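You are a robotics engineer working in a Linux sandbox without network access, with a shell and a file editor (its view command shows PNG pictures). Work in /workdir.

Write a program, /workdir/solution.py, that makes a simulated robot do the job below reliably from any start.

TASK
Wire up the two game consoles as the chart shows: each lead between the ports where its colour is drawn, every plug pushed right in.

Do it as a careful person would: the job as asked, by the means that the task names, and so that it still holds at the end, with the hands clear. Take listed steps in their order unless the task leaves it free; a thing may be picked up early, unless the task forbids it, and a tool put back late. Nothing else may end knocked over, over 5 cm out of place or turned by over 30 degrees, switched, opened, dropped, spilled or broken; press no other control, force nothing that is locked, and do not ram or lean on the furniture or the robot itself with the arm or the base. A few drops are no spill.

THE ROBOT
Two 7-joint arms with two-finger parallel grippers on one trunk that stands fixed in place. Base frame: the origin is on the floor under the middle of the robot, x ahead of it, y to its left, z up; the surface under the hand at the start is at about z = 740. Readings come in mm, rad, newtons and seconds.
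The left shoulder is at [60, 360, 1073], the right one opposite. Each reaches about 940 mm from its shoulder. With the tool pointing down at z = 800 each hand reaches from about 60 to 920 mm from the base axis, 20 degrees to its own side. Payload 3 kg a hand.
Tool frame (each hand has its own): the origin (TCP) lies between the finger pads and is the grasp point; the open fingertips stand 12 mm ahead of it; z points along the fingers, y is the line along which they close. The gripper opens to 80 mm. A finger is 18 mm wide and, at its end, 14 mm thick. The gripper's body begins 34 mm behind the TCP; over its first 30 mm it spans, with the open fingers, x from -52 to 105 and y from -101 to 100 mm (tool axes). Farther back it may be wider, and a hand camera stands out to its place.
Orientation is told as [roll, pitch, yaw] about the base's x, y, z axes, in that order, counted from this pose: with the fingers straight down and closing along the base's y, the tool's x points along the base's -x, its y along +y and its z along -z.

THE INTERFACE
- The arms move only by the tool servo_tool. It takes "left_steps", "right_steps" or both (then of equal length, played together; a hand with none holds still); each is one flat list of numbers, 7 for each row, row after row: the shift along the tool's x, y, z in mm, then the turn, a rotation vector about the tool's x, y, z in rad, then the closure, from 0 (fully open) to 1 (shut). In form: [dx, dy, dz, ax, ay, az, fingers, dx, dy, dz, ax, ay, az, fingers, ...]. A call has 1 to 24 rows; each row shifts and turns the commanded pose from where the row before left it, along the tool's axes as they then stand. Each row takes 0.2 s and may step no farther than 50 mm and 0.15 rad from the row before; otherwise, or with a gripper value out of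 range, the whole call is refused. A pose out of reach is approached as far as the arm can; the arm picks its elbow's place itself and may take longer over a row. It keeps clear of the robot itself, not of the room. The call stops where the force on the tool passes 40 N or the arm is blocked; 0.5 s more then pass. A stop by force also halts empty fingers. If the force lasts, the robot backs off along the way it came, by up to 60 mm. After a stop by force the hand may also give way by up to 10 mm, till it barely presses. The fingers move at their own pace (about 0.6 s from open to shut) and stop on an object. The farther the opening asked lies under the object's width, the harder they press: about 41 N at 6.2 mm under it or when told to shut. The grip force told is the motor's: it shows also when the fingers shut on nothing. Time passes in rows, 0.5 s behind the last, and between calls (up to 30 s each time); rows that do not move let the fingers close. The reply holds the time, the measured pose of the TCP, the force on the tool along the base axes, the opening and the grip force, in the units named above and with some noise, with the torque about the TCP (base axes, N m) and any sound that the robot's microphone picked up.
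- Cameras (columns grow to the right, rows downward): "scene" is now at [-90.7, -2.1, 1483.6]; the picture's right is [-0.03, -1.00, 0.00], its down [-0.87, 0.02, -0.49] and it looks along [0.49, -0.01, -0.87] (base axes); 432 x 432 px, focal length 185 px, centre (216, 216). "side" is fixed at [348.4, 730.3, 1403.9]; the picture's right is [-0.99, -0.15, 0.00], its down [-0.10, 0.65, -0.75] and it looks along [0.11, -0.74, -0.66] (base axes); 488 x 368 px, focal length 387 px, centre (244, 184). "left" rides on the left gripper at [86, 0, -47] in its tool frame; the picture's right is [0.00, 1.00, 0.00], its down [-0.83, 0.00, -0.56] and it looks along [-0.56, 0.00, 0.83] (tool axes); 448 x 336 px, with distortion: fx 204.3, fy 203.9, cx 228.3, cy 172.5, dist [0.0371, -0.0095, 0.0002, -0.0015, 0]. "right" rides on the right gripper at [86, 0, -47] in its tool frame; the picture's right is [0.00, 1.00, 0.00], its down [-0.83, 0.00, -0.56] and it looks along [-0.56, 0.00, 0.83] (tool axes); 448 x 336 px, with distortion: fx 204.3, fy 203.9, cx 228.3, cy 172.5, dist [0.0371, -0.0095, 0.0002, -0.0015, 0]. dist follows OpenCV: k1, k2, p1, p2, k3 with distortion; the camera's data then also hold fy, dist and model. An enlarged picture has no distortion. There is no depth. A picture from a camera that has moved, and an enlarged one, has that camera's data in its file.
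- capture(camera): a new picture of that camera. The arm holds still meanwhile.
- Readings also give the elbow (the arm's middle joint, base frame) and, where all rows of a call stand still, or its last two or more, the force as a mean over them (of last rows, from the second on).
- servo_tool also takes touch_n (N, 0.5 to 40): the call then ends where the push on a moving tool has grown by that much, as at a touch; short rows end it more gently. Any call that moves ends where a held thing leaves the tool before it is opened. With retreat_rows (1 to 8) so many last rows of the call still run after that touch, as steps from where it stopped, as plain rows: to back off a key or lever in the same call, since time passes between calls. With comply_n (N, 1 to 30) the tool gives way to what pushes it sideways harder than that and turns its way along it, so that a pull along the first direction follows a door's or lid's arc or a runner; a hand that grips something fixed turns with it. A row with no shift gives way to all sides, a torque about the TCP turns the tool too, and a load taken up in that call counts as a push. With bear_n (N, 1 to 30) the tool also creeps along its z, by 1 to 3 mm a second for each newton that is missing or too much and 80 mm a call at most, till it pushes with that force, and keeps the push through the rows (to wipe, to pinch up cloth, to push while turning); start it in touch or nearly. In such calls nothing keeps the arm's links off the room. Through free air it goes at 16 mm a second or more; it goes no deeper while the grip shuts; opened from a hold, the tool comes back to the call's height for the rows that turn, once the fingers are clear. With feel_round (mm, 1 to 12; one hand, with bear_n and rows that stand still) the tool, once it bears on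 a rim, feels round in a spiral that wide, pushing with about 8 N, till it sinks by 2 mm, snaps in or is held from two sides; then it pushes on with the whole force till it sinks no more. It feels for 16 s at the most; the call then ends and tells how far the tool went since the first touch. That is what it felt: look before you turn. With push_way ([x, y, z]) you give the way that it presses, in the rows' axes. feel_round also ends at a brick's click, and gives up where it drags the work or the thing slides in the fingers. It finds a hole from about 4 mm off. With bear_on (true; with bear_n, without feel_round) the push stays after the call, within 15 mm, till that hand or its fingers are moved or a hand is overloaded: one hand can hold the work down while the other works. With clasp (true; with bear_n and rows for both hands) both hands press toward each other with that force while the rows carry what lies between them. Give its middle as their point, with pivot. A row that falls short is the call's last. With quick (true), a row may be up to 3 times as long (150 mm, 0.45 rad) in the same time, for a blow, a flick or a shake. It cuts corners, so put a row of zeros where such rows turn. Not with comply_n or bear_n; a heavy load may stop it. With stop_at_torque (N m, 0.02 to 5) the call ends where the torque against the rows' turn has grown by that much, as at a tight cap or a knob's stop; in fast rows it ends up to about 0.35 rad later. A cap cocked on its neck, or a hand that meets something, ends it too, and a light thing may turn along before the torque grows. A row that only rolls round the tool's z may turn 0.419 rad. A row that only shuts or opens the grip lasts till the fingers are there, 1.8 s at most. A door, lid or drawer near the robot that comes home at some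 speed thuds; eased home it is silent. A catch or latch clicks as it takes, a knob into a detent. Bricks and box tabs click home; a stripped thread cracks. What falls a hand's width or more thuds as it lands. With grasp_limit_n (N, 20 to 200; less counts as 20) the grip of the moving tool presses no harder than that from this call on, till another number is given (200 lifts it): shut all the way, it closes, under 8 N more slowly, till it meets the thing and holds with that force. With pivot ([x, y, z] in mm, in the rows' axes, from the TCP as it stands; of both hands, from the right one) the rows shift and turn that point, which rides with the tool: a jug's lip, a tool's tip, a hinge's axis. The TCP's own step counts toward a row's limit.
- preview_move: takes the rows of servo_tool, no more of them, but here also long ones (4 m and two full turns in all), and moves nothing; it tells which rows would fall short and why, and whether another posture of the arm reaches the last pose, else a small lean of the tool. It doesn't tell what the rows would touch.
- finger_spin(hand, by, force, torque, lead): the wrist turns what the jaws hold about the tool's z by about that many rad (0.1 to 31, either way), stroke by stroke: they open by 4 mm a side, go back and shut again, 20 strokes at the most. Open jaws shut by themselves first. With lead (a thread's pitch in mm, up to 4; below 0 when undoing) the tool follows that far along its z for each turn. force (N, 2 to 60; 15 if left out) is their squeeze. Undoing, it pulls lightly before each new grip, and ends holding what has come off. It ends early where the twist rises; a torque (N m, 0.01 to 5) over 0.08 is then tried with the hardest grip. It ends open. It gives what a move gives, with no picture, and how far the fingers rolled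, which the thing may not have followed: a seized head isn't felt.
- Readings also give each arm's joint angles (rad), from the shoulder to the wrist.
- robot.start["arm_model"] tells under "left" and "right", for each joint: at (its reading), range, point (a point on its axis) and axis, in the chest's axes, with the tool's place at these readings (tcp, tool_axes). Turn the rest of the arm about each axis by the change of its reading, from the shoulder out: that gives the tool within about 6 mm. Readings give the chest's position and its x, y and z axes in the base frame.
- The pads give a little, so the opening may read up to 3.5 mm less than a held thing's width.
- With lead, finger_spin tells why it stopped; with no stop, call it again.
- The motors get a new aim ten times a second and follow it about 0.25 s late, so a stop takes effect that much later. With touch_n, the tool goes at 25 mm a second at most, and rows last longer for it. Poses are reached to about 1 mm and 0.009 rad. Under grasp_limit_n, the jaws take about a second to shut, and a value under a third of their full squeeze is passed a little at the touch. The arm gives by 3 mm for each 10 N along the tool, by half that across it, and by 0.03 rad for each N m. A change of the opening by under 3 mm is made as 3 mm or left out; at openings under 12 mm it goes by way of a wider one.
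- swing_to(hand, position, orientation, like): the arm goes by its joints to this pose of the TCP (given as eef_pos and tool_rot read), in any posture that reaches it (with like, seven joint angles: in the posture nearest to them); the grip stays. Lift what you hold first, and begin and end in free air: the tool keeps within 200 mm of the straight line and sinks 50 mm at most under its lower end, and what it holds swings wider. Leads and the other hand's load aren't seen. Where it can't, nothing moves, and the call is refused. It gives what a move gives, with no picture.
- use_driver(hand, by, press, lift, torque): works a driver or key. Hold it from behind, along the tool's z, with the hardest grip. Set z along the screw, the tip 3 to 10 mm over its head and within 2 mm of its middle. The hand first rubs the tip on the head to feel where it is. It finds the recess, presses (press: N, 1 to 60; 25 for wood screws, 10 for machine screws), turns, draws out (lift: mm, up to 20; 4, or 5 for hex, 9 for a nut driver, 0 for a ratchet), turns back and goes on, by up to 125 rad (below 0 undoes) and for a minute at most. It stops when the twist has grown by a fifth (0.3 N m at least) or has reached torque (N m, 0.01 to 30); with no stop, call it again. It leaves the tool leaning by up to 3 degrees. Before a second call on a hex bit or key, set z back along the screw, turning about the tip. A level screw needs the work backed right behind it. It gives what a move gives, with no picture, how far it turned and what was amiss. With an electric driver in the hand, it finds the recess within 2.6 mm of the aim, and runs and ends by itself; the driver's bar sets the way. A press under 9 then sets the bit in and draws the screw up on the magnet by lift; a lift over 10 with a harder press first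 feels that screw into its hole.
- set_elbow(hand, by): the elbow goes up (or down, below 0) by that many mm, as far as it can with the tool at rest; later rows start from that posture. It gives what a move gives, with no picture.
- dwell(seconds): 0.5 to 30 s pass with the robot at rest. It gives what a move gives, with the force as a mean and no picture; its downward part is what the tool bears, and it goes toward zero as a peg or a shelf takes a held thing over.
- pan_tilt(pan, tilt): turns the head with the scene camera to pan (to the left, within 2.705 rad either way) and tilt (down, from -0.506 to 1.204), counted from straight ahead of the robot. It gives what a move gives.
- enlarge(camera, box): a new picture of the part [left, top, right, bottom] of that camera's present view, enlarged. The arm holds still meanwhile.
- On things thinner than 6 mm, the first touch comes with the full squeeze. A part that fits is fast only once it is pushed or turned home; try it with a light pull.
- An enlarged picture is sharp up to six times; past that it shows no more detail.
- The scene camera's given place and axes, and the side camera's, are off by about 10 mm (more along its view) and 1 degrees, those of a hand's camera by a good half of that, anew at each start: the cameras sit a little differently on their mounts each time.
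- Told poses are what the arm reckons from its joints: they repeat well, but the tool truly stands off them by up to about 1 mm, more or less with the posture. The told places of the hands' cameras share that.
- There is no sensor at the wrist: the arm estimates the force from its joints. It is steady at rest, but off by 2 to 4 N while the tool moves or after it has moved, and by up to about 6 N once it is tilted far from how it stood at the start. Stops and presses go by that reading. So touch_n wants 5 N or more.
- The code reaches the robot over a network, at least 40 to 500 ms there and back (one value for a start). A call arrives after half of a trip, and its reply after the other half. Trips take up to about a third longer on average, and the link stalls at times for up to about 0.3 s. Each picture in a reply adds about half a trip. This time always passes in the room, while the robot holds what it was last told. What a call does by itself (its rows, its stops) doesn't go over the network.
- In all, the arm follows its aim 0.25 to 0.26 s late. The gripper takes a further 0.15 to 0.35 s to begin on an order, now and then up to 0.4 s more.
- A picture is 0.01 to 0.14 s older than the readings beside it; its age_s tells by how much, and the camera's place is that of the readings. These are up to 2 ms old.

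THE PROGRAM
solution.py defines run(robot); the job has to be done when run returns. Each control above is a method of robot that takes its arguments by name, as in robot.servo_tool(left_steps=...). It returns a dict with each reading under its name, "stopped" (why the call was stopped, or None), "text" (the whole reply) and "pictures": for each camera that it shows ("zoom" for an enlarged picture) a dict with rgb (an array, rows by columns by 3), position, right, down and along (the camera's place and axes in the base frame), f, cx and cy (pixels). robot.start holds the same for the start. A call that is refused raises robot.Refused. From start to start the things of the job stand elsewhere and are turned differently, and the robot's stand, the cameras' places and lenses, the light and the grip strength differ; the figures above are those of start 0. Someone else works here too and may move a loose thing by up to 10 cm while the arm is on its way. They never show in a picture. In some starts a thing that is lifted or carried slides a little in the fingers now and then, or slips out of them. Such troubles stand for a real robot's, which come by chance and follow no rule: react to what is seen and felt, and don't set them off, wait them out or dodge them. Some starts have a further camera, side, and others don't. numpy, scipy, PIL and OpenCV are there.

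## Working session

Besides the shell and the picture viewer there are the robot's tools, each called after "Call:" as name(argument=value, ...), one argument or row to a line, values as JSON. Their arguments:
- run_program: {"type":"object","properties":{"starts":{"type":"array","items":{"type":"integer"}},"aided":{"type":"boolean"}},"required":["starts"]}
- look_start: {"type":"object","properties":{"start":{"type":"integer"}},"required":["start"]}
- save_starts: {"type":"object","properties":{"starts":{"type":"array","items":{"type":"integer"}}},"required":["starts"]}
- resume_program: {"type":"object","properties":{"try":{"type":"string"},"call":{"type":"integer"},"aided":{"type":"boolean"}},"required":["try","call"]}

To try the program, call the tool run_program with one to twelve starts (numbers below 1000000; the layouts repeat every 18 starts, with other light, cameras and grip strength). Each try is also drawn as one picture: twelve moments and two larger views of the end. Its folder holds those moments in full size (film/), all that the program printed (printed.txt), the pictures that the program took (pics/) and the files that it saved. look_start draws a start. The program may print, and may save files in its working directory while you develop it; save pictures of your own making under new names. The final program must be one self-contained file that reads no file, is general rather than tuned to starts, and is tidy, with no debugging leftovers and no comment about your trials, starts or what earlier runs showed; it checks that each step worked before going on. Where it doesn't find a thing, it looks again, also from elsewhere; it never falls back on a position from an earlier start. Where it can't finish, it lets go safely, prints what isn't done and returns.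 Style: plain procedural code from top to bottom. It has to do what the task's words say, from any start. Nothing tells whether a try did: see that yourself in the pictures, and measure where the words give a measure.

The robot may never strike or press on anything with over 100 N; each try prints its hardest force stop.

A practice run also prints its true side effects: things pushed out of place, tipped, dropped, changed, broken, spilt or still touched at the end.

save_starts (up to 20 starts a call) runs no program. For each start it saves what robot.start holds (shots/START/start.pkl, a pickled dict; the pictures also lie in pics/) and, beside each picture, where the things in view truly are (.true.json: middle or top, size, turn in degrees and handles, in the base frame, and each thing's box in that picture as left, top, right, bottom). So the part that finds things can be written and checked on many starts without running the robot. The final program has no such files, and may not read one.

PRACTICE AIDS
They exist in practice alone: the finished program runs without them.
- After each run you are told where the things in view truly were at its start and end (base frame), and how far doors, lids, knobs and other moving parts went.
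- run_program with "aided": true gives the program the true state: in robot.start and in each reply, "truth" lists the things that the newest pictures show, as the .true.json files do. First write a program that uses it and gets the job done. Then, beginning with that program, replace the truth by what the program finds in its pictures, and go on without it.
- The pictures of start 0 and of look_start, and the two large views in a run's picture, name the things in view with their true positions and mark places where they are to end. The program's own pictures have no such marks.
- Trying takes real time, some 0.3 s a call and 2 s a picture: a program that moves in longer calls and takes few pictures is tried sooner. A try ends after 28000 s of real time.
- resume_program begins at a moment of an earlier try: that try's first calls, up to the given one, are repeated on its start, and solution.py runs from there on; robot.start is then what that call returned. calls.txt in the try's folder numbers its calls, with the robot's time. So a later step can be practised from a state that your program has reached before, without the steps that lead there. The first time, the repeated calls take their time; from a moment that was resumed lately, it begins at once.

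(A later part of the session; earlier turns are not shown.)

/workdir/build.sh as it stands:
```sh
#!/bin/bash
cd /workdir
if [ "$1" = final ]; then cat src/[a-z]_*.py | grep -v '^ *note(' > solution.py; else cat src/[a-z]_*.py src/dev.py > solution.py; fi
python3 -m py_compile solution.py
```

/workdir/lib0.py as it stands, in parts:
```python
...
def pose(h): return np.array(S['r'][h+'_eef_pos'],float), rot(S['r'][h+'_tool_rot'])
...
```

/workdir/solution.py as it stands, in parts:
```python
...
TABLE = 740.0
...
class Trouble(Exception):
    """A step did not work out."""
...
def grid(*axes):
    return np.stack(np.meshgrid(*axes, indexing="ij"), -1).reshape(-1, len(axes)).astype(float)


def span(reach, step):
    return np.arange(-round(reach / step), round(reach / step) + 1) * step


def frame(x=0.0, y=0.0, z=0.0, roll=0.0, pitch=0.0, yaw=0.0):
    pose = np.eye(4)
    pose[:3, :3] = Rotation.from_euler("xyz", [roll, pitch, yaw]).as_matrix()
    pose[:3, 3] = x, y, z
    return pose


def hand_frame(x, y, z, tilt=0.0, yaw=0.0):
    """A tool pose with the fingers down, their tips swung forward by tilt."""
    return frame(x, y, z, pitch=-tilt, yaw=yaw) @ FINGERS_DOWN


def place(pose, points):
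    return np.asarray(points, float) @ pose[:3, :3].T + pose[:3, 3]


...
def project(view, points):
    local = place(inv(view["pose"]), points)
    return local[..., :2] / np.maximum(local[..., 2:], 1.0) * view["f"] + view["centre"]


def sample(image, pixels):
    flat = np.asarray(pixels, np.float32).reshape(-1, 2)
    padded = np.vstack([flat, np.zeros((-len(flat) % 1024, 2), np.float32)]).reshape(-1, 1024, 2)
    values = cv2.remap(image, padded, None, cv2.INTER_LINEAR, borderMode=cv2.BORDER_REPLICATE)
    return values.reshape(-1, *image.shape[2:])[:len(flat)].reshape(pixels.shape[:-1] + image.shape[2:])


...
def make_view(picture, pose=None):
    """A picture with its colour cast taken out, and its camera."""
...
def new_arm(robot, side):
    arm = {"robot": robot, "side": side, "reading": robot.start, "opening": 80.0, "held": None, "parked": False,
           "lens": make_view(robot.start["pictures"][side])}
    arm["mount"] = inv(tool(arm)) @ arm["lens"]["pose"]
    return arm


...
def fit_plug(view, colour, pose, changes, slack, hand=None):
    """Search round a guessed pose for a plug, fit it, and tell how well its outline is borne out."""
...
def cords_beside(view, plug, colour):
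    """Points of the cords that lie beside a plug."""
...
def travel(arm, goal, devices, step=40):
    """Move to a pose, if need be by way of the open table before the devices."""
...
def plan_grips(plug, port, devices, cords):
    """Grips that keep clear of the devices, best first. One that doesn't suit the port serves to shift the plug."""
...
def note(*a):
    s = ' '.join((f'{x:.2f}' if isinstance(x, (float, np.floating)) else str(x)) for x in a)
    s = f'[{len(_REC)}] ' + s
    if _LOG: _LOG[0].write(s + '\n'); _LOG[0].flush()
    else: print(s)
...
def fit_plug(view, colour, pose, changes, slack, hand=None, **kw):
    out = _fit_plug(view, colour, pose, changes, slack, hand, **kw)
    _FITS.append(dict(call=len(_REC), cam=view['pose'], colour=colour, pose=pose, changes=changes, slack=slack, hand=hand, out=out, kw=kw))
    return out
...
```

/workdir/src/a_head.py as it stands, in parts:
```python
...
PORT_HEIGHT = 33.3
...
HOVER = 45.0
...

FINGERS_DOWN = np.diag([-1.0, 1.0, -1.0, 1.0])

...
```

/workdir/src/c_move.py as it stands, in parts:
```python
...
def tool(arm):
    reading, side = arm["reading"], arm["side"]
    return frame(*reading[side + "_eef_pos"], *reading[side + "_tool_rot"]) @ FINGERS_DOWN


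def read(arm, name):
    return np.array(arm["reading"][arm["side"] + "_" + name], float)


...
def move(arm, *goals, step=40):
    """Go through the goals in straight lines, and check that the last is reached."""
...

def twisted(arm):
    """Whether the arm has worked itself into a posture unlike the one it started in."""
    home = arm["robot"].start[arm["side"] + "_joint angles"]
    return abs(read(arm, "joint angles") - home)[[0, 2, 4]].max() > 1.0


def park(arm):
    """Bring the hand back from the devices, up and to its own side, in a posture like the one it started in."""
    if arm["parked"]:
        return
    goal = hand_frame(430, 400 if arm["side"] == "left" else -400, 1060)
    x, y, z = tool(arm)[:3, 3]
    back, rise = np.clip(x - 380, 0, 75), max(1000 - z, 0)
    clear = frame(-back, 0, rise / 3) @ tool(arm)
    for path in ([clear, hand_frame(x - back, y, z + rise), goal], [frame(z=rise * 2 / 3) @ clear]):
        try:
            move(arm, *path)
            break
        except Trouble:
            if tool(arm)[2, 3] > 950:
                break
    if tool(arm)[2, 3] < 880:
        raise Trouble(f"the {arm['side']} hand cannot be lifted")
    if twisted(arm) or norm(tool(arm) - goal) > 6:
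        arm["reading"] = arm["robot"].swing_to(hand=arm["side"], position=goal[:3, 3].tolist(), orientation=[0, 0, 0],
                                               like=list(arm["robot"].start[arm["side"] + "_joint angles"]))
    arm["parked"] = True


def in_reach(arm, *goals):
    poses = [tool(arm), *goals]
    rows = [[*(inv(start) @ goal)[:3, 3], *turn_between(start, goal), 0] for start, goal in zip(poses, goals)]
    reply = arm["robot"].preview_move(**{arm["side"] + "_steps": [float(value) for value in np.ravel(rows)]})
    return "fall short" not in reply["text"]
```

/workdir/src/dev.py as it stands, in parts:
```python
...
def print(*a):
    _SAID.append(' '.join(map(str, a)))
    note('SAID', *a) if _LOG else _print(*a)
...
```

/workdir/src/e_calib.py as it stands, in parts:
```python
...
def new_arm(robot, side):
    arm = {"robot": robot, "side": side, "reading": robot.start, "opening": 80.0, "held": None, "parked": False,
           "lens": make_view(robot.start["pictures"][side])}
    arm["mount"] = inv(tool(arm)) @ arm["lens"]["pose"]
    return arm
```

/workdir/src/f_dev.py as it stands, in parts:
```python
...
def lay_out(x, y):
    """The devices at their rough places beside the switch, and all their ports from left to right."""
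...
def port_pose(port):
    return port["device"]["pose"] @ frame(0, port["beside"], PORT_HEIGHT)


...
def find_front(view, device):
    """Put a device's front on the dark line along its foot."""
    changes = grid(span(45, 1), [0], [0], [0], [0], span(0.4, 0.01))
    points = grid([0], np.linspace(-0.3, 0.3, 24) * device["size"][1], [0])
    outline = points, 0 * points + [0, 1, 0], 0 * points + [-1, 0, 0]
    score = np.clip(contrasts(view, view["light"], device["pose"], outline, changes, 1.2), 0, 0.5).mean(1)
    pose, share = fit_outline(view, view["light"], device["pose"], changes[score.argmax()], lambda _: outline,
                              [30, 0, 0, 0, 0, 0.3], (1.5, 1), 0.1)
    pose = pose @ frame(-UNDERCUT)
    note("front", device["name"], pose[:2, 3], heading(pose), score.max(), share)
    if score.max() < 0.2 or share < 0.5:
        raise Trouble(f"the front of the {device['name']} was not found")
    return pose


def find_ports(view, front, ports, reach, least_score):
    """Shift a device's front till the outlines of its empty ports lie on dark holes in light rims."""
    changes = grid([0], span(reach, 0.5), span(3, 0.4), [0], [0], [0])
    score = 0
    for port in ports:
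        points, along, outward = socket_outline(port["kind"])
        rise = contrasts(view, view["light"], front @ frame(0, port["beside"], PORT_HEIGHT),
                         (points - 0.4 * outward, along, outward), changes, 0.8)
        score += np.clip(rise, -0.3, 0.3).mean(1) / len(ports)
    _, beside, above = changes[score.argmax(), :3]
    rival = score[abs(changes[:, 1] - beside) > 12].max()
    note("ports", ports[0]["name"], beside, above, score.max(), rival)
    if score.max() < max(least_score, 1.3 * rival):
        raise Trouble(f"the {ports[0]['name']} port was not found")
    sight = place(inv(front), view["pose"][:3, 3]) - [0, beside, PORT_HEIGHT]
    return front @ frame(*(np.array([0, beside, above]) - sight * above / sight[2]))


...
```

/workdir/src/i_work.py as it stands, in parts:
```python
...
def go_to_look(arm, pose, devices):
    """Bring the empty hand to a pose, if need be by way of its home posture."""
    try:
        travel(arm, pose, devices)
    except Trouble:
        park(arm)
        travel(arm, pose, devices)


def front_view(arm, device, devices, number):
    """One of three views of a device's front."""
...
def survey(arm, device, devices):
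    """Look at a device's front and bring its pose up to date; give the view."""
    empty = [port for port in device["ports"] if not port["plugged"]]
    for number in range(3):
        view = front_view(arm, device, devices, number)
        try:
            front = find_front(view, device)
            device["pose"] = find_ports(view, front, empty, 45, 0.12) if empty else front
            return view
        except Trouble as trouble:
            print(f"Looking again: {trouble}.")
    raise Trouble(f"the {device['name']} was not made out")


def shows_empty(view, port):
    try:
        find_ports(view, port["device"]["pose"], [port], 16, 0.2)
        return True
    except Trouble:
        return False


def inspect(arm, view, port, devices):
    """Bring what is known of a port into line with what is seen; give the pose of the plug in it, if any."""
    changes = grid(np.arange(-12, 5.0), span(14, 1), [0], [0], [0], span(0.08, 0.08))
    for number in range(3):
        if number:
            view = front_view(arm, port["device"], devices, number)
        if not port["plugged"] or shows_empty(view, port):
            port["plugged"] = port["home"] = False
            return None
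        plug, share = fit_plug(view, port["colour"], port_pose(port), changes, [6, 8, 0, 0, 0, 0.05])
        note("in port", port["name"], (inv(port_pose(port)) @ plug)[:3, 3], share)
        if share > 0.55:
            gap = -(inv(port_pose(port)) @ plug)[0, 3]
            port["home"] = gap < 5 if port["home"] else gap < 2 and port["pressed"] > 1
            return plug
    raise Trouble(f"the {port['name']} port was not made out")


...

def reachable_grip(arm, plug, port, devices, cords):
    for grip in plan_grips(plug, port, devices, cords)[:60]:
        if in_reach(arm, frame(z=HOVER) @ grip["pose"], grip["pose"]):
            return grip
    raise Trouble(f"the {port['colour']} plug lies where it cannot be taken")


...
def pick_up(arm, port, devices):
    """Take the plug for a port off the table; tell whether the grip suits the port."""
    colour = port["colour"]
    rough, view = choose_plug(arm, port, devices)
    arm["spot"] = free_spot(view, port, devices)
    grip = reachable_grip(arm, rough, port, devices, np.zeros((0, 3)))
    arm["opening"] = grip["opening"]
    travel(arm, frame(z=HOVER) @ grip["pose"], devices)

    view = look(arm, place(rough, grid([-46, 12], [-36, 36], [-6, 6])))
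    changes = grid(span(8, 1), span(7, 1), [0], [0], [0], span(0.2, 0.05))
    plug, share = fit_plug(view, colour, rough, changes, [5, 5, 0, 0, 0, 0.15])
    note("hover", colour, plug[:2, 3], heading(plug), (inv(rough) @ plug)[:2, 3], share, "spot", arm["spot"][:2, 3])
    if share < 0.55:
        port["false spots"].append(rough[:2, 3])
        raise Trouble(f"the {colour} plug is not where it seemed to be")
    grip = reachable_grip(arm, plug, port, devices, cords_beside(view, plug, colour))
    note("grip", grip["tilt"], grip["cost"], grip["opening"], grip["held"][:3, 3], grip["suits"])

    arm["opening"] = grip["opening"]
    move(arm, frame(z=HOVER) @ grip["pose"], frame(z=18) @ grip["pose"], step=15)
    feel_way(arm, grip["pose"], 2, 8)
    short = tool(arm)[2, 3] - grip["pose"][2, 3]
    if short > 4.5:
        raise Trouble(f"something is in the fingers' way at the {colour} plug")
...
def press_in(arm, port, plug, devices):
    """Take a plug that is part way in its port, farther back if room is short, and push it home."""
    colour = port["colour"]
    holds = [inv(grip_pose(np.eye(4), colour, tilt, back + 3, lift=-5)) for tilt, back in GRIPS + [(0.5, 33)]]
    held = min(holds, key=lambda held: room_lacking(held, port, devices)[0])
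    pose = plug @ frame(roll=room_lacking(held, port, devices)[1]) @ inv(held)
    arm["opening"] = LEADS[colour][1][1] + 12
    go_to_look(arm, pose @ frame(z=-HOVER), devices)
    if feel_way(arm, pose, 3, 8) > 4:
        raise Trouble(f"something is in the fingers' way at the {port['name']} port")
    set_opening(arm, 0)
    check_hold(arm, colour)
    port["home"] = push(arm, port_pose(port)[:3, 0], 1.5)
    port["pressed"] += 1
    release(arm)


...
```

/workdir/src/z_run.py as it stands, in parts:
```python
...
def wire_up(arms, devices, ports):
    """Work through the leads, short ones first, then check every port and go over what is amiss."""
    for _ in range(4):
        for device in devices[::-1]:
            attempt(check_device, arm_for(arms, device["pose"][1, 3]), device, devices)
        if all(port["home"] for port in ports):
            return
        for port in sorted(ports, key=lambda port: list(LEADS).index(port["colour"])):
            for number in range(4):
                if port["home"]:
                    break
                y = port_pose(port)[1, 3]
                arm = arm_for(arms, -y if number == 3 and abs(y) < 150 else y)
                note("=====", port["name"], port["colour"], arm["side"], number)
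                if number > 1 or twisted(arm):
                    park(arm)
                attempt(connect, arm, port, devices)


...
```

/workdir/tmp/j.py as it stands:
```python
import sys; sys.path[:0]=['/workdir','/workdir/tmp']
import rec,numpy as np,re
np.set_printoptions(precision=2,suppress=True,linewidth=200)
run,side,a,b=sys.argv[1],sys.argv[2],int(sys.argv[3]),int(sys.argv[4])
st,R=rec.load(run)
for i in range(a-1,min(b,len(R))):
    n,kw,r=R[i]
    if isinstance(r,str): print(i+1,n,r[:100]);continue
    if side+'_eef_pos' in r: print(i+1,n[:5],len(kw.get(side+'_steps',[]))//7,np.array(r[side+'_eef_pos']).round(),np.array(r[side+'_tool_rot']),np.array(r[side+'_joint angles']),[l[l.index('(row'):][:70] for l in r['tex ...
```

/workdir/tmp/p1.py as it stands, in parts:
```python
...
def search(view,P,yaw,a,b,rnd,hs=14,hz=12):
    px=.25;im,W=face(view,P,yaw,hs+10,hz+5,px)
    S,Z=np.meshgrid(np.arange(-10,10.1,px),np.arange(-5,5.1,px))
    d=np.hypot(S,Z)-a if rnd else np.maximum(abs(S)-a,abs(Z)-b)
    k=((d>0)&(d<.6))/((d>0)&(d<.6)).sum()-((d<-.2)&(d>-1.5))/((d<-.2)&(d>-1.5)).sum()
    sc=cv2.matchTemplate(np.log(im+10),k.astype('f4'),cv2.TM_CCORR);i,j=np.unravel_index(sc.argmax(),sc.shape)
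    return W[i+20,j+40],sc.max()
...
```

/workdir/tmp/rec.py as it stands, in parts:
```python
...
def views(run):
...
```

View /workdir/tmp/m.png

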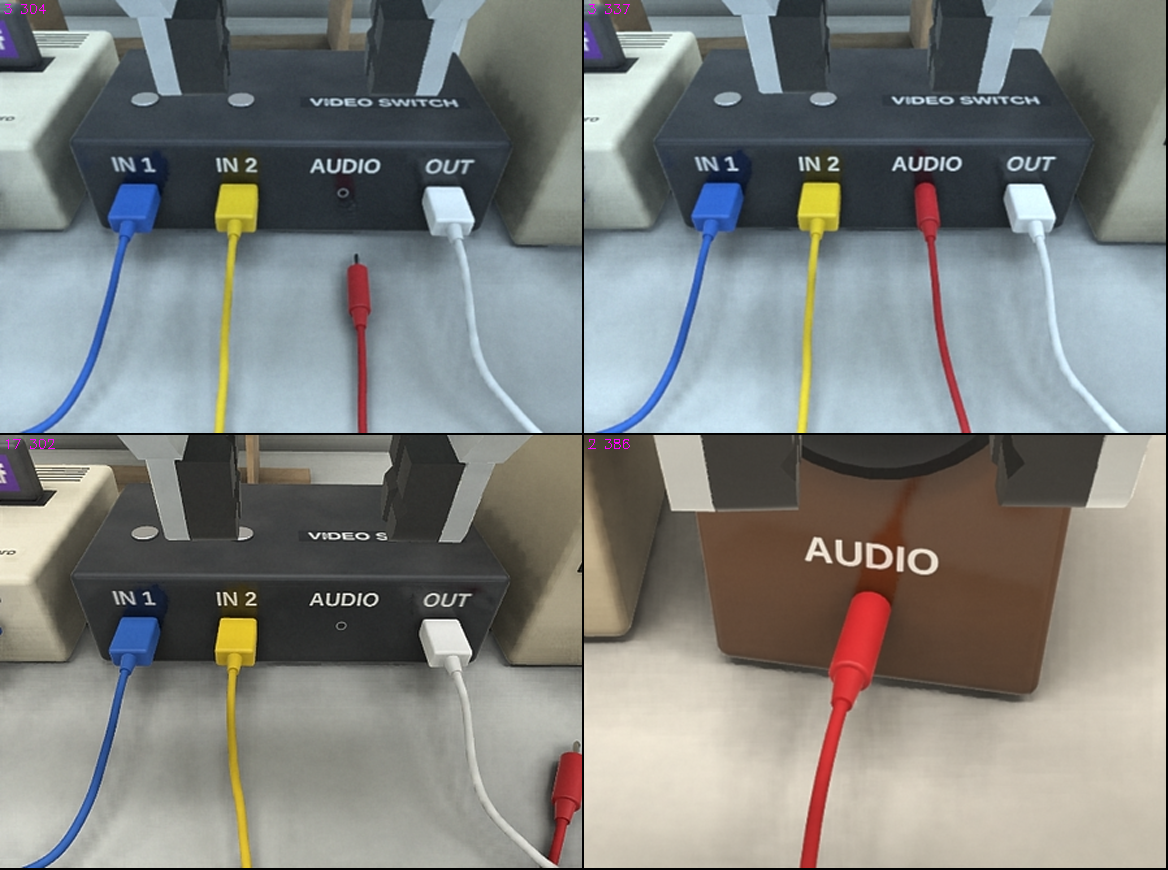

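```bash
cd /workdir && ./build.sh && cat > tmp/t7.py <<'E'
import sys; sys.path[:0]=['/workdir','/workdir/tmp']
from solution import *
import solution as S,rec
for run,c,x,y in (('015_start3',135,525,10),('015_start3',304,525,10),('015_start17',302,575,10),('015_start3',337,525,10)):
    v=rec.views(run)[c]
    for yy in (-55,0,55):
        P=grid(x+np.arange(-6,14.),y+yy+span(8,1),[TABLE])
        print(run[4:],c,yy,np.exp(sample(v['light'],project(v,P))).reshape(20,-1).mean(1).round().astype(int)-10)
E
python3 tmp/t7.py
```

```text
start3 135 -55 [140 140 138 135 128 125 114  81  41  47  62  57  44  44  46  46  47  48  48  48]
start3 135 0 [142 140 138 134 127 124 107  69  47  49  65  54  46  44  46  46  47  48  48  48]
start3 135 55 [141 139 136 130 124 119 103  65  50  51  60  53  45  43  44  45  46  47  47  47]
start3 304 -55 [119 118 116 113 108  99  91  86  83  82  74  60  46  41  42  43  44  44  43  43]
start3 304 0 [143 141 139 135 130 121 112  97  79  64  66  61  53  47  47  48  48  48  49  49]
start3 304 55 [110 108 106 104  99  93  87  84  77  71  67  62  50  46  45  47  49  51  52  53]
start17 302 -55 [128 125 125 123 118 112 104  96  89  74  61  64  55  41  37  40  41  42  42  43]
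start17 302 0 [144 141 142 140 137 133 128 120  88  69  62  63  63  47  44  45  46  46  47  47]
start17 302 55 [109 108 108 105 102  98  93  88  83  78  75  73  60  44  40  42  44  45  47  47]
start3 337 -55 [129 126 125 118 110 104 100  95  86  74  67  62  49  46  45  46  45  46  46  46]
start3 337 0 [137 133 132 127 119 113 109 103  80  63  57  60  54  49  47  48  48  48  49  50]
start3 337 55 [120 116 115 112 106 101  98  94  83  70  61  61  54  50  49  52  53  54  54  55]
```

```bash
cd /workdir
grep -h '] port ' runs/015_start*/log.txt | sed 's/[][]/ /g' | awk '{n=NF; k=$3" "$4; z=$(n-2); s[k]+=z; q[k]+=z*z; c[k]++; if(!(k in mn)||z<mn[k])mn[k]=z; if(z>mx[k])mx[k]=z} END{for(k in s) printf "%s %.2f sd %.2f %.1f %.1f\n",k,s[k]/c[k],sqrt(q[k]/c[k]-(s[k]/c[k])^2),mn[k],mx[k]}'
python3 - <<'E'
s=open('src/c_move.py').read()
i,j=s.index('def twisted'),s.index('def in_reach')
s=s[:i]+'''def twisted(arm):
    """Whether the arm has worked itself into a posture unlike the one it started in."""
    change = abs(read(arm, "joint angles") - arm["robot"].start[arm["side"] + "_joint angles"])
    return change[2] > 0.9 or change[4] > 1.5


def park(arm):
    """Bring the hand back from the devices, up and to its own side, in a posture like the one it started in."""
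    if arm["parked"]:
        return
    goal = hand_frame(430, 400 if arm["side"] == "left" else -400, 1060)
    for inward, elbow in ((0, 0), (0, 200), (0.4, 0), (0, -100)):
        x, y, z = tool(arm)[:3, 3]
        try:
            if elbow:
                arm["reading"] = arm["robot"].set_elbow(hand=arm["side"], by=elbow)
            upright = hand_frame(x - 60 * max(tool(arm)[0, 2], 0), y * (1 - inward), max(z, 830))
            move(arm, upright, frame(z=max(1000 - upright[2, 3], 0)) @ upright, goal)
        except (Trouble, arm["robot"].Refused):
            pass
        if tool(arm)[2, 3] > 940:
            break
    else:
        raise Trouble(f"the {arm['side']} hand cannot be lifted")
    if twisted(arm) or norm(tool(arm) - goal) > 6:
        arm["reading"] = arm["robot"].swing_to(hand=arm["side"], position=goal[:3, 3].tolist(), orientation=[0, 0, 0],
                                               like=list(arm["robot"].start[arm["side"] + "_joint angles"]))
    arm["parked"] = True


'''+s[j:]
open('src/c_move.py','w').write(s)
E
./build.sh && cat >> solution.py <<'E'
def _run(robot):
    arms={s:new_arm(robot,s) for s in('left','right')}
    for a in arms.values(): park(a)
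    def go(a,p,tag):
        try: move(a,p,step=25);ok='ok'
        except Trouble as t: ok='FAIL '+a['reading']['text'].partition('(row')[2][:50]
        note(tag,tool(a)[:3,3].round(),read(a,'joint angles'),read(a,'elbow').round(),ok)
    def hf(x,y,z,t,yaw,roll=0): return frame(x,y,z,yaw=yaw)@frame(roll=roll)@hand_frame(0,0,0,t)
    a=arms['right'];a['opening']=25
    for by,y0,hov in ((-130,-430,(345,-335,-.28)),(-130,-380,(432,-409,.3)),(-130,-480,(400,-475,0)),(-70,-430,(420,-453,-.5))):
        go(a,hand_frame(395,y0,900,.15),'survey')
        go(a,hand_frame(380,y0,950,-.25),'look')
        a['reading']=robot.set_elbow(hand='right',by=by);note('elbow',by,read(a,'joint angles'),read(a,'elbow').round())
        go(a,hf(hov[0],hov[1],801,.5,hov[2]),'hover');go(a,hf(hov[0],hov[1],775,.5,hov[2]),'down')
        go(a,hf(440,y0,790,.5,-.14,.45 if y0==-430 else 0),'port')
        go(a,hf(440,y0,818,.5,-.14,.45 if y0==-430 else 0),'up')
        try: park(a);note('parked',read(a,'joint angles'))
        except Exception as e: note('PARK',e)
    a=arms['left'];a['opening']=25
    for y0,hov in ((-238,(400,-250,-.5)),(-288,(420,-300,.45))):
        go(a,hand_frame(382,y0-28,900,.15),'survey')
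        go(a,hand_frame(367,y0,950,-.25),'look')
        go(a,hf(hov[0],hov[1],801,.5,hov[2]),'hover');go(a,hf(hov[0],hov[1],775,.5,hov[2]),'down')
        go(a,hf(450,y0,790,.5,0),'port')
        park(a)
E
```

```text
switch IN 773.25 sd 0.33 772.8 774.1
grey console 773.31 sd 0.33 772.8 774.3
speaker AUDIO 773.09 sd 0.44 772.5 774.1
switch AUDIO 773.05 sd 0.39 772.5 773.8
cream console 773.27 sd 0.22 772.5 773.7
monitor VIDEO 772.94 sd 0.44 772.1 773.8
switch OUT 772.97 sd 0.37 772.2 773.5
```

Call:
run_program(
  starts=[9],
  aided=true,
)

```text
start 9: the program ran to its end; ended at 125 s after 56 calls; force stops 0; side effects: none; picture: runs/016_start9/film.png
truly, at the start (base frame, mm): yellow lead middle [289.0, 213.0, 742.0]; yellow plug middle [451.0, 391.0, 746.0], turned -94.0 degrees; yellow plug middle [407.0, 4.0, 746.0], turned -97.0 degrees; green lead middle [286.0, 262.0, 745.0]; green plug middle [369.0, 317.0, 745.0], turned -85.0 degrees; green plug middle [371.0, 217.0, 745.0], turned -86.0 degrees; blue lead middle [331.0, 118.0, 743.0]; blue plug middle [410.0, 172.0, 746.0], turned -85.0 degrees; blue plug middle [419.0, 79.0, 746.0], turned -85.0 degrees; red lead middle [281.0, -247.0, 742.0]; red plug middle [396.0, -50.0, 746.0], turned -82.0 degrees; red plug middle [443.0, -407.0, 746.0], turned -82.0 degrees; white lead middle [374.0, -150.0, 743.0]; white plug middle [475.0, -142.0, 746.0], turned -119.0 degrees; white plug middle [421.0, -240.0, 746.0], turned -119.0 degrees; small monitor middle [597.0, -268.0, 841.0], turned -91.0 degrees
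truly, at the end (base frame, mm): yellow lead middle [289.0, 213.0, 742.0]; yellow plug middle [451.0, 391.0, 746.0], turned -94.0 degrees; yellow plug middle [407.0, 4.0, 746.0], turned -97.0 degrees; green lead middle [286.0, 262.0, 745.0]; green plug middle [369.0, 317.0, 745.0], turned -85.0 degrees; green plug middle [371.0, 217.0, 745.0], turned -86.0 degrees; blue lead middle [331.0, 118.0, 743.0]; blue plug middle [410.0, 172.0, 746.0], turned -85.0 degrees; blue plug middle [419.0, 79.0, 746.0], turned -85.0 degrees; red lead middle [281.0, -247.0, 742.0]; red plug middle [396.0, -50.0, 746.0], turned -82.0 degrees; red plug middle [443.0, -407.0, 746.0], turned -82.0 degrees; white lead middle [374.0, -150.0, 743.0]; white plug middle [475.0, -142.0, 746.0], turned -119.0 degrees; white plug middle [421.0, -240.0, 746.0], turned -119.0 degrees; speaker middle [581.0, -442.0, 826.0], turned -98.0 degrees
-1 remarks; []
```

```bash
cd /workdir && ./build.sh; cut -c1-150 runs/016_start9/log.txt | tr -s ' '
```

```text
[3] survey [ 395. -430. 900.] [-0.05 -0.32 -0.2 2.99 -0.08 0.32 -0.17] [ 36. -375. 1398.] ok
[4] look [ 379. -430. 950.] [-0.07 -0.35 -0.13 2.75 -0.11 0.99 -0.11] [ 27. -369. 1398.] ok
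[5] elbow -130 [ 1.05 -1.01 -1.25 2.67 -0.9 1.42 0.55] [ 2. -620. 1263.]
[6] hover [ 344. -334. 802.] [-1.18 -0.74 2.01 2.9 2.56 0.34 -1.28] [ 36. -109. 1281.] ok
[7] down [ 345. -335. 775.] [-1.25 -0.85 2.15 2.86 2.64 0.41 -1.26] [ 42. -84. 1247.] ok
[8] port [ 440. -431. 791.] [-1.91 -0.96 1.88 2.78 2.24 1.28 -1.51] [ 225. -128. 1233.] ok
[9] up [ 440. -430. 818.] [-1.82 -0.93 1.77 2.81 2.17 1.25 -1.47] [ 203. -125. 1249.] ok
[11] parked [-0.38 -0.55 0.26 2.62 0.15 1.06 -0.23]
[12] survey [ 394. -379. 900.] [-0.27 -0.35 0.29 3.01 0.3 0.34 -0.27] [ 32. -328. 1397.] ok
[13] look [ 381. -380. 950.] [-0.36 -0.38 0.33 2.75 0.12 1. -0.15] [ 28. -320. 1396.] ok
[14] elbow -130 [-1.27 -0.99 1.24 2.69 0.83 1.37 -0.76] [ 61. -99. 1270.]
[15] hover [ 433. -410. 801.] [-1.72 -0.8 1.87 2.79 2.2 0.86 -2. ] [ 175. -131. 1275.] ok
[16] down [ 432. -409. 775.] [-1.8 -0.86 1.98 2.76 2.29 0.9 -2.04] [ 193. -123. 1254.] ok
[17] port [ 440. -380. 791.] [-1.68 -0.76 2.05 2.69 2.42 0.47 -1.62] [ 160. -124. 1275.] ok
[18] up [ 440. -380. 817.] [-1.62 -0.65 1.96 2.71 2.33 0.4 -1.62] [ 148. -148. 1306.] ok
[19] parked [-1.07 -0.83 0.85 2.59 0.63 1.25 -0.65]
[20] survey [ 396. -480. 900.] [-1.2 -0.43 1.03 2.88 0.9 0.51 -0.99] [ 93. -249. 1378.] ok
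[21] look [ 379. -480. 950.] [-1.36 -0.6 1.07 2.68 0.48 1.07 -0.72] [ 101. -203. 1356.] ok
[22] elbow -130 [-1.64 -1.11 1.31 2.63 0.9 1.4 -1.07] [ 159. -92. 1232.]
[23] hover [ 400. -475. 802.] [-1.75 -1.01 1.86 2.86 2.29 0.96 -1.77] [ 187. -98. 1221.] ok
[24] down [ 400. -475. 774.] [-1.82 -1.04 1.98 2.83 2.4 0.98 -1.81] [ 205. -98. 1204.] ok
[25] port [ 440. -480. 791.] [-1.83 -1.03 1.95 2.72 2.31 0.83 -1.61] [ 208. -103. 1210.] ok
[26] up [ 440. -480. 818.] [-1.77 -0.98 1.85 2.75 2.21 0.82 -1.57] [ 192. -106. 1230.] ok
[28] parked [-0.38 -0.55 0.26 2.62 0.16 1.06 -0.24]
[29] survey [ 395. -431. 900.] [-0.34 -0.32 0.18 2.99 0.25 0.33 -0.4 ] [ 45. -339. 1399.] ok
[30] look [ 380. -430. 951.] [-0.45 -0.36 0.26 2.74 0.04 0.99 -0.24] [ 36. -325. 1397.] ok
[31] elbow -70 [-1.29 -0.75 1.14 2.7 0.64 1.18 -0.72] [ 79. -156. 1327.]
[32] hover [ 420. -454. 800.] [-1.8 -0.78 2.04 2.7 2.38 0.39 -1.38] [ 188. -134. 1271.] ok
[33] down [ 420. -453. 776.] [-1.83 -0.88 2.11 2.68 2.47 0.47 -1.39] [ 199. -118. 1242.] ok
[34] port [ 440. -429. 790.] [-2.03 -0.72 1.94 2.76 2.17 1.07 -1.64] [ 232. -187. 1290.] ok
[35] up [ 440. -430. 818.] [-1.92 -0.65 1.8 2.78 2.07 1.03 -1.59] [ 206. -193. 1312.] ok
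[37] parked [-0.38 -0.55 0.26 2.62 0.15 1.06 -0.24]
[39] survey [ 382. -266. 900.] [ 0.78 0.68 0.41 1.61 -0.51 0.89 1.42] [ 220. 155. 1271.] ok
[40] look [ 367. -238. 950.] [ 0.57 0.65 0.6 1.55 -0.14 1.15 1.15] [ 243. 188. 1282.] ok
[41] hover [ 400. -249. 800.] [ 0.95 0.76 0.1 1.78 -1.11 0.34 1.51] [ 215. 131. 1247.] ok
[42] down [ 401. -250. 775.] [ 0.97 0.81 0.07 1.74 -1.14 0.32 1.56] [ 217. 121. 1230.] ok
[43] port [ 450. -238. 790.] [ 0.98 0.83 0.06 1.62 -0.9 0.6 1.75] [ 216. 116. 1224.] ok
[45] off 532.15 [ 0.41 0.32 0.55 1.96 -0.2 0.92 1.06]
[48] survey [ 380. -316. 900.] [ 0.91 0.81 0.34 1.36 -0.46 0.99 1.39] [ 212. 120. 1234.] ok
[49] off 45.37 [ 0.86 0.8 0.39 1.35 -0.38 1.04 1.33]
[49] look [ 376. -310. 911.] [ 0.86 0.8 0.39 1.35 -0.38 1.04 1.33] [ 218. 127. 1238.] FAIL 2: the arm would meet the other arm; short by 15.
[50] hover [ 420. -301. 802.] [ 1.14 1.03 0.04 1.18 -0.63 1.05 1.97] [ 187. 73. 1163.] ok
[51] down [ 420. -301. 775.] [ 1.15 1.09 0.04 1.15 -0.63 1.02 1.98] [ 189. 69. 1146.] ok
[52] port [ 450. -287. 790.] [ 1.05 0.95 0.04 1.41 -0.8 0.69 1.68] [ 208. 93. 1190.] ok
[54] off 581.45 [ 0.64 0.56 0.3 2. -0.54 0.56 1.34]
```

```bash
cd /workdir
python3 - <<'E'
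def sub(path,a,b):
    s=open(path).read(); assert s.count(a)>=1,(path,a); open(path,'w').write(s.replace(a,b))
sub('src/a_head.py','FINGERS_DOWN = np','''# Joint angles of either arm when it is parked: with the elbow up, and with it tucked in.
ELBOW_UP = [0.0, -0.5, 0.0, 2.6, 0.0, 1.05, 0.0]
ELBOW_IN = [-1.3, -0.95, 1.1, 2.6, 0.8, 1.35, -0.8]
FINGERS_DOWN = np''')
s=open('src/c_move.py').read()
i,j=s.index('def twisted'),s.index('def in_reach')
s=s[:i]+'''def twisted(arm):
    """Whether the elbow has gone far to one side."""
    joints = abs(read(arm, "joint angles"))
    return joints[2] > 0.9 or joints[4] > 1.5


def swing_to_rest(arm, posture):
    arm["reading"] = arm["robot"].swing_to(hand=arm["side"], position=arm["rest"][:3, 3].tolist(),
                                           orientation=[0, 0, 0], like=posture)
    arm["parked"] = not twisted(arm)


def park(arm):
    """Bring the hand upright, up and to its own side, with the elbow up."""
    if arm["parked"]:
        return
    for inward, elbow in ((0, 0), (0, 200), (0.4, 0), (0, -100)):
        x, y, z = tool(arm)[:3, 3]
        try:
            if elbow:
                arm["reading"] = arm["robot"].set_elbow(hand=arm["side"], by=elbow)
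            upright = hand_frame(x - 60 * max(tool(arm)[0, 2], 0), y * (1 - inward), max(z, 830))
            move(arm, upright, frame(z=max(1000 - upright[2, 3], 0)) @ upright, arm["rest"])
        except (Trouble, arm["robot"].Refused) as trouble:
            print(f"While parking: {trouble}.")
        if tool(arm)[2, 3] > 940:
            break
    else:
        raise Trouble(f"the {arm['side']} hand cannot be lifted")
    if twisted(arm) or norm(tool(arm) - arm["rest"]) > 6:
        swing_to_rest(arm, ELBOW_UP)
    arm["parked"] = True


def make_room(arm, pose):
    """Tuck the elbow in before a steep tilt near the shoulder, which the wrist cannot take otherwise."""
    wrist = place(pose, [0, 0, -207])
    if pose[0, 2] > 0.33 and norm(wrist - [60, 0.9 * arm["rest"][1, 3], 1073]) < 470:
        park(arm)
        swing_to_rest(arm, ELBOW_IN)


'''+s[j:]
open('src/c_move.py','w').write(s)
sub('src/e_calib.py','''           "lens": make_view(robot.start["pictures"][side])}''','''           "rest": hand_frame(430, 400 if side == "left" else -400, 1060),
           "lens": make_view(robot.start["pictures"][side])}''')
sub('src/i_work.py','''    """Bring the empty hand to a pose, if need be by way of its home posture."""
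    try:
''','''    """Bring the empty hand to a pose, if need be by way of its resting place."""
    if twisted(arm):
        park(arm)
    try:
''')
sub('src/z_run.py','if number > 1 or twisted(arm):','if number > 1:')
sub('src/i_work.py','''    grip = reachable_grip(arm, rough, port, devices, np.zeros((0, 3)))
''','''    grips = plan_grips(rough, port, devices, np.zeros((0, 3)))
    if grips:
        make_room(arm, grips[0]["pose"])
    grip = first_in_reach(arm, grips)
''')
sub('src/i_work.py','reachable_grip(arm, plug, port, devices, cords_beside(view, plug, colour))','first_in_reach(arm, plan_grips(plug, port, devices, cords_beside(view, plug, colour)))')
sub('src/i_work.py','''def reachable_grip(arm, plug, port, devices, cords):
    for grip in plan_grips(plug, port, devices, cords)[:60]:''','''def first_in_reach(arm, grips):
    for grip in grips[:60]:''')
sub('src/i_work.py','''raise Trouble(f"the {port['colour']} plug lies where it cannot be taken")''','''raise Trouble("the plug lies where it cannot be taken")''')
sub('src/i_work.py','''    go_to_look(arm, pose @ frame(z=-HOVER), devices)
''','''    make_room(arm, pose)
    travel(arm, pose @ frame(z=-HOVER), devices)
''')
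sub('src/i_work.py','16, 0.2)','14, 0.26)')
sub('src/i_work.py','''        if not port["plugged"] or shows_empty(view, port):
            port["plugged"] = port["home"] = False
            return None
        plug, share = fit_plug(view, port["colour"], port_pose(port), changes, [6, 8, 0, 0, 0, 0.05])
        note("in port", port["name"], (inv(port_pose(port)) @ plug)[:3, 3], share)
''','''        plug, share = fit_plug(view, port["colour"], port_pose(port), changes, [6, 8, 0, 0, 0, 0.05])
        note("in port", port["name"], (inv(port_pose(port)) @ plug)[:3, 3], share)
        if share < 0.8 and shows_empty(view, port):
            port["plugged"] = port["home"] = False
            return None
''')
sub('src/i_work.py','''    changes = grid(np.arange(-12, 5.0), span(14, 1)''','''    if not port["plugged"]:
        return None
    changes = grid(np.arange(-12, 6.0), span(14, 1)''')
sub('src/i_work.py','gap < 5 if','gap < 7 if')
sub('src/i_work.py','''    for number in range(3):
        view = front_view(arm, device, devices, number)
        try:
            front = find_front(view, device)
            device["pose"] = find_ports(view, front, empty, 45, 0.12) if empty else front''','''    for number in range(3):
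        view = front_view(arm, device, devices, number)
        reach = 14 if number == 0 and len(empty) < len(device["ports"]) else 45
        try:
            front = find_front(view, device)
            device["pose"] = find_ports(view, front, empty, reach, 0.15) if empty else front''')
sub('src/f_dev.py','span(reach, 0.5), span(3, 0.4)','span(reach, 0.5), span(4.8, 0.4)')
sub('src/f_dev.py','> 12].max()','> 12].max(initial=0)')
sub('src/f_dev.py','1.3 * rival','1.15 * rival')
sub('src/f_dev.py','''    points = grid([0], np.linspace(-0.3, 0.3, 24) * device["size"][1], [0])
''','''    plugs = [port["beside"] for port in device["ports"] if port["plugged"]]
    points = grid([0], np.linspace(-1, 1, 60) * (0.42 if plugs else 0.3) * device["size"][1], [0])
    eye = place(inv(device["pose"]), view["pose"][:3, 3])
    for beside in plugs:
        points = points[abs(points[:, 1] + (eye[1] - points[:, 1]) * PORT_HEIGHT / eye[2] - beside) > 13]
''')
E
./build.sh; cat > tmp/t8.py <<'E'
import sys; sys.path[:0]=['/workdir','/workdir/tmp']
from solution import *
import solution as S,rec,re
S.note=lambda *a: out.append(a)
for run in sys.argv[1:]:
    V=rec.views(run);devices,ports=lay_out(0,0);sw=devices[2];s=run[9:];n=0
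    for l in open(f'runs/{run}/log.txt'):
        m=re.search(r'===== (switch .*?) (\w+) (left|right)',l)
        if m: cur=m[1]
        elif '=====' in l: cur=None
        if 'snap' in l and cur: next(p for p in ports if p['name']==cur)['plugged']=True
        m=re.match(r'\[(\d+)\] front switch \[(.*?)\] (\S+) (\S+)',l)
        if m and n<11:
            n+=1;x,y=map(float,m[2].split());sw['pose']=frame(x,y,TABLE);out=[]
            try: find_front(V[int(m[1])],sw)
            except Trouble: pass
            o=out[0]
            if n==1: x0=x
            if n>5: s+=' | %4.1f %3.0f > %4.1f %3.0f %.2f %.1f'%(x-x0,100*float(m[3]),o[2][0]-x0,100*o[3],o[4],o[5])
    print(s)
E
python3 tmp/t8.py 015_start{3,5,6,7,8,17,18,2}
```

```text
3 |  0.3  -0 >  0.3  -0 0.37 0.8 |  2.2  -4 >  2.2  -3 0.40 0.8 |  4.5  -0 >  4.5  -0 0.37 1.0 |  1.4  -0 >  1.5  -0 0.29 0.6 |  1.6   0 >  5.1  -0 0.36 0.9 |  4.0  -1 >  4.1  -1 0.41 1.0
5 |  1.1   0 >  1.2   0 0.45 0.9 |  1.3   0 >  1.4   0 0.40 0.8 | -0.2   1 > -0.2   0 0.41 0.9 |  0.3  -0 >  0.4   0 0.38 0.9 |  0.6   0 >  0.7   0 0.40 0.9 |  0.9   0 >  0.9   0 0.39 0.9
6 |  1.4   0 >  1.2  -0 0.48 1.0 |  3.0  -0 >  3.0  -0 0.37 0.8 |  2.2  -1 >  2.2  -1 0.38 0.8 |  2.3   0 >  6.1  -0 0.35 1.0 |  1.8  -0 >  6.1   0 0.35 1.0
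7 |  1.4   1 >  1.4   1 0.44 0.9 |  1.5   1 >  1.6   1 0.39 0.8 |  1.4   0 >  1.5   0 0.46 1.0 |  2.0   0 >  2.0   1 0.39 0.9 |  0.9   1 >  1.0   1 0.38 0.8
8 |  0.0  -0 >  0.1  -0 0.47 0.9 |  0.8  -0 >  0.9  -1 0.37 0.9 | -0.0  -0 >  0.1  -1 0.41 1.0 |  0.4  -1 >  0.4  -2 0.35 0.8 |  0.1  -0 >  0.1  -1 0.39 0.9 |  0.3  -1 >  0.5  -0 0.40 1.0
17 |  0.2  -0 >  0.2  -0 0.50 1.0 |  5.4   1 >  5.4   1 0.43 1.0 |  6.2  -0 >  6.3  -0 0.45 1.0 |  6.2   0 >  6.2   0 0.42 1.0 |  2.7  -0 >  2.8  -0 0.39 0.8 |  6.4   0 >  6.3  -0 0.44 1.0
18 |  2.4  -0 >  2.4  -0 0.40 0.8 |  3.8  -3 >  3.8  -3 0.34 0.7 |  5.9   0 >  5.8  -0 0.40 1.0 |  5.5   0 >  5.6  -0 0.37 0.8 |  1.5  -0 >  1.6  -0 0.36 0.7
2 | -0.5  -0 > -0.5  -0 0.45 1.0 |  0.7  -0 >  0.6  -0 0.43 0.9 |  0.9  -1 >  0.9  -1 0.43 1.0 |  0.4  -0 >  0.4  -0 0.37 0.8 |  1.8  -1 >  5.5  -0 0.32 0.9 |  0.7  -1 >  0.7  -0 0.37 0.9
```

```bash
cd /workdir; ls; ls src runs | head -120; wc -l src/*.py; cat build.sh
```

```text
__pycache__
build.sh
kin.py
lib0.py
pics
runs
shots
solution.py
src
src_014
start0
tmp
vis.py
runs:
002_start0
003_start7
004_start2
004_start4
004_start9
005_start2
005_start4
005_start9
006_start4
007_start4
008_start12
008_start2
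008_start9
009_start4
010_start0
010_start16
010_start9
011_start13
012_start14
013_start4
014_start0
014_start16
014_start4
014_start9
015_start1
015_start10
015_start13
015_start17
015_start18
015_start2
015_start3
015_start5
015_start6
015_start7
015_start8
015_start9
016_start9

src:
a_head.py
b_geom.py
c_move.py
d_pics.py
dev.py
e_calib.py
f_dev.py
g_plug.py
h_plan.py
i_work.py
z_run.py
   56 src/a_head.py
   44 src/b_geom.py
  110 src/c_move.py
  131 src/d_pics.py
   45 src/dev.py
   63 src/e_calib.py
  125 src/f_dev.py
  148 src/g_plug.py
   87 src/h_plan.py
  266 src/i_work.py
  123 src/z_run.py
 1198 total
#!/bin/bash
cd /workdir
if [ "$1" = final ]; then cat src/[a-z]_*.py | grep -v '^ *note(' > solution.py; else cat src/[a-z]_*.py src/dev.py > solution.py; fi
python3 -m py_compile solution.py
```

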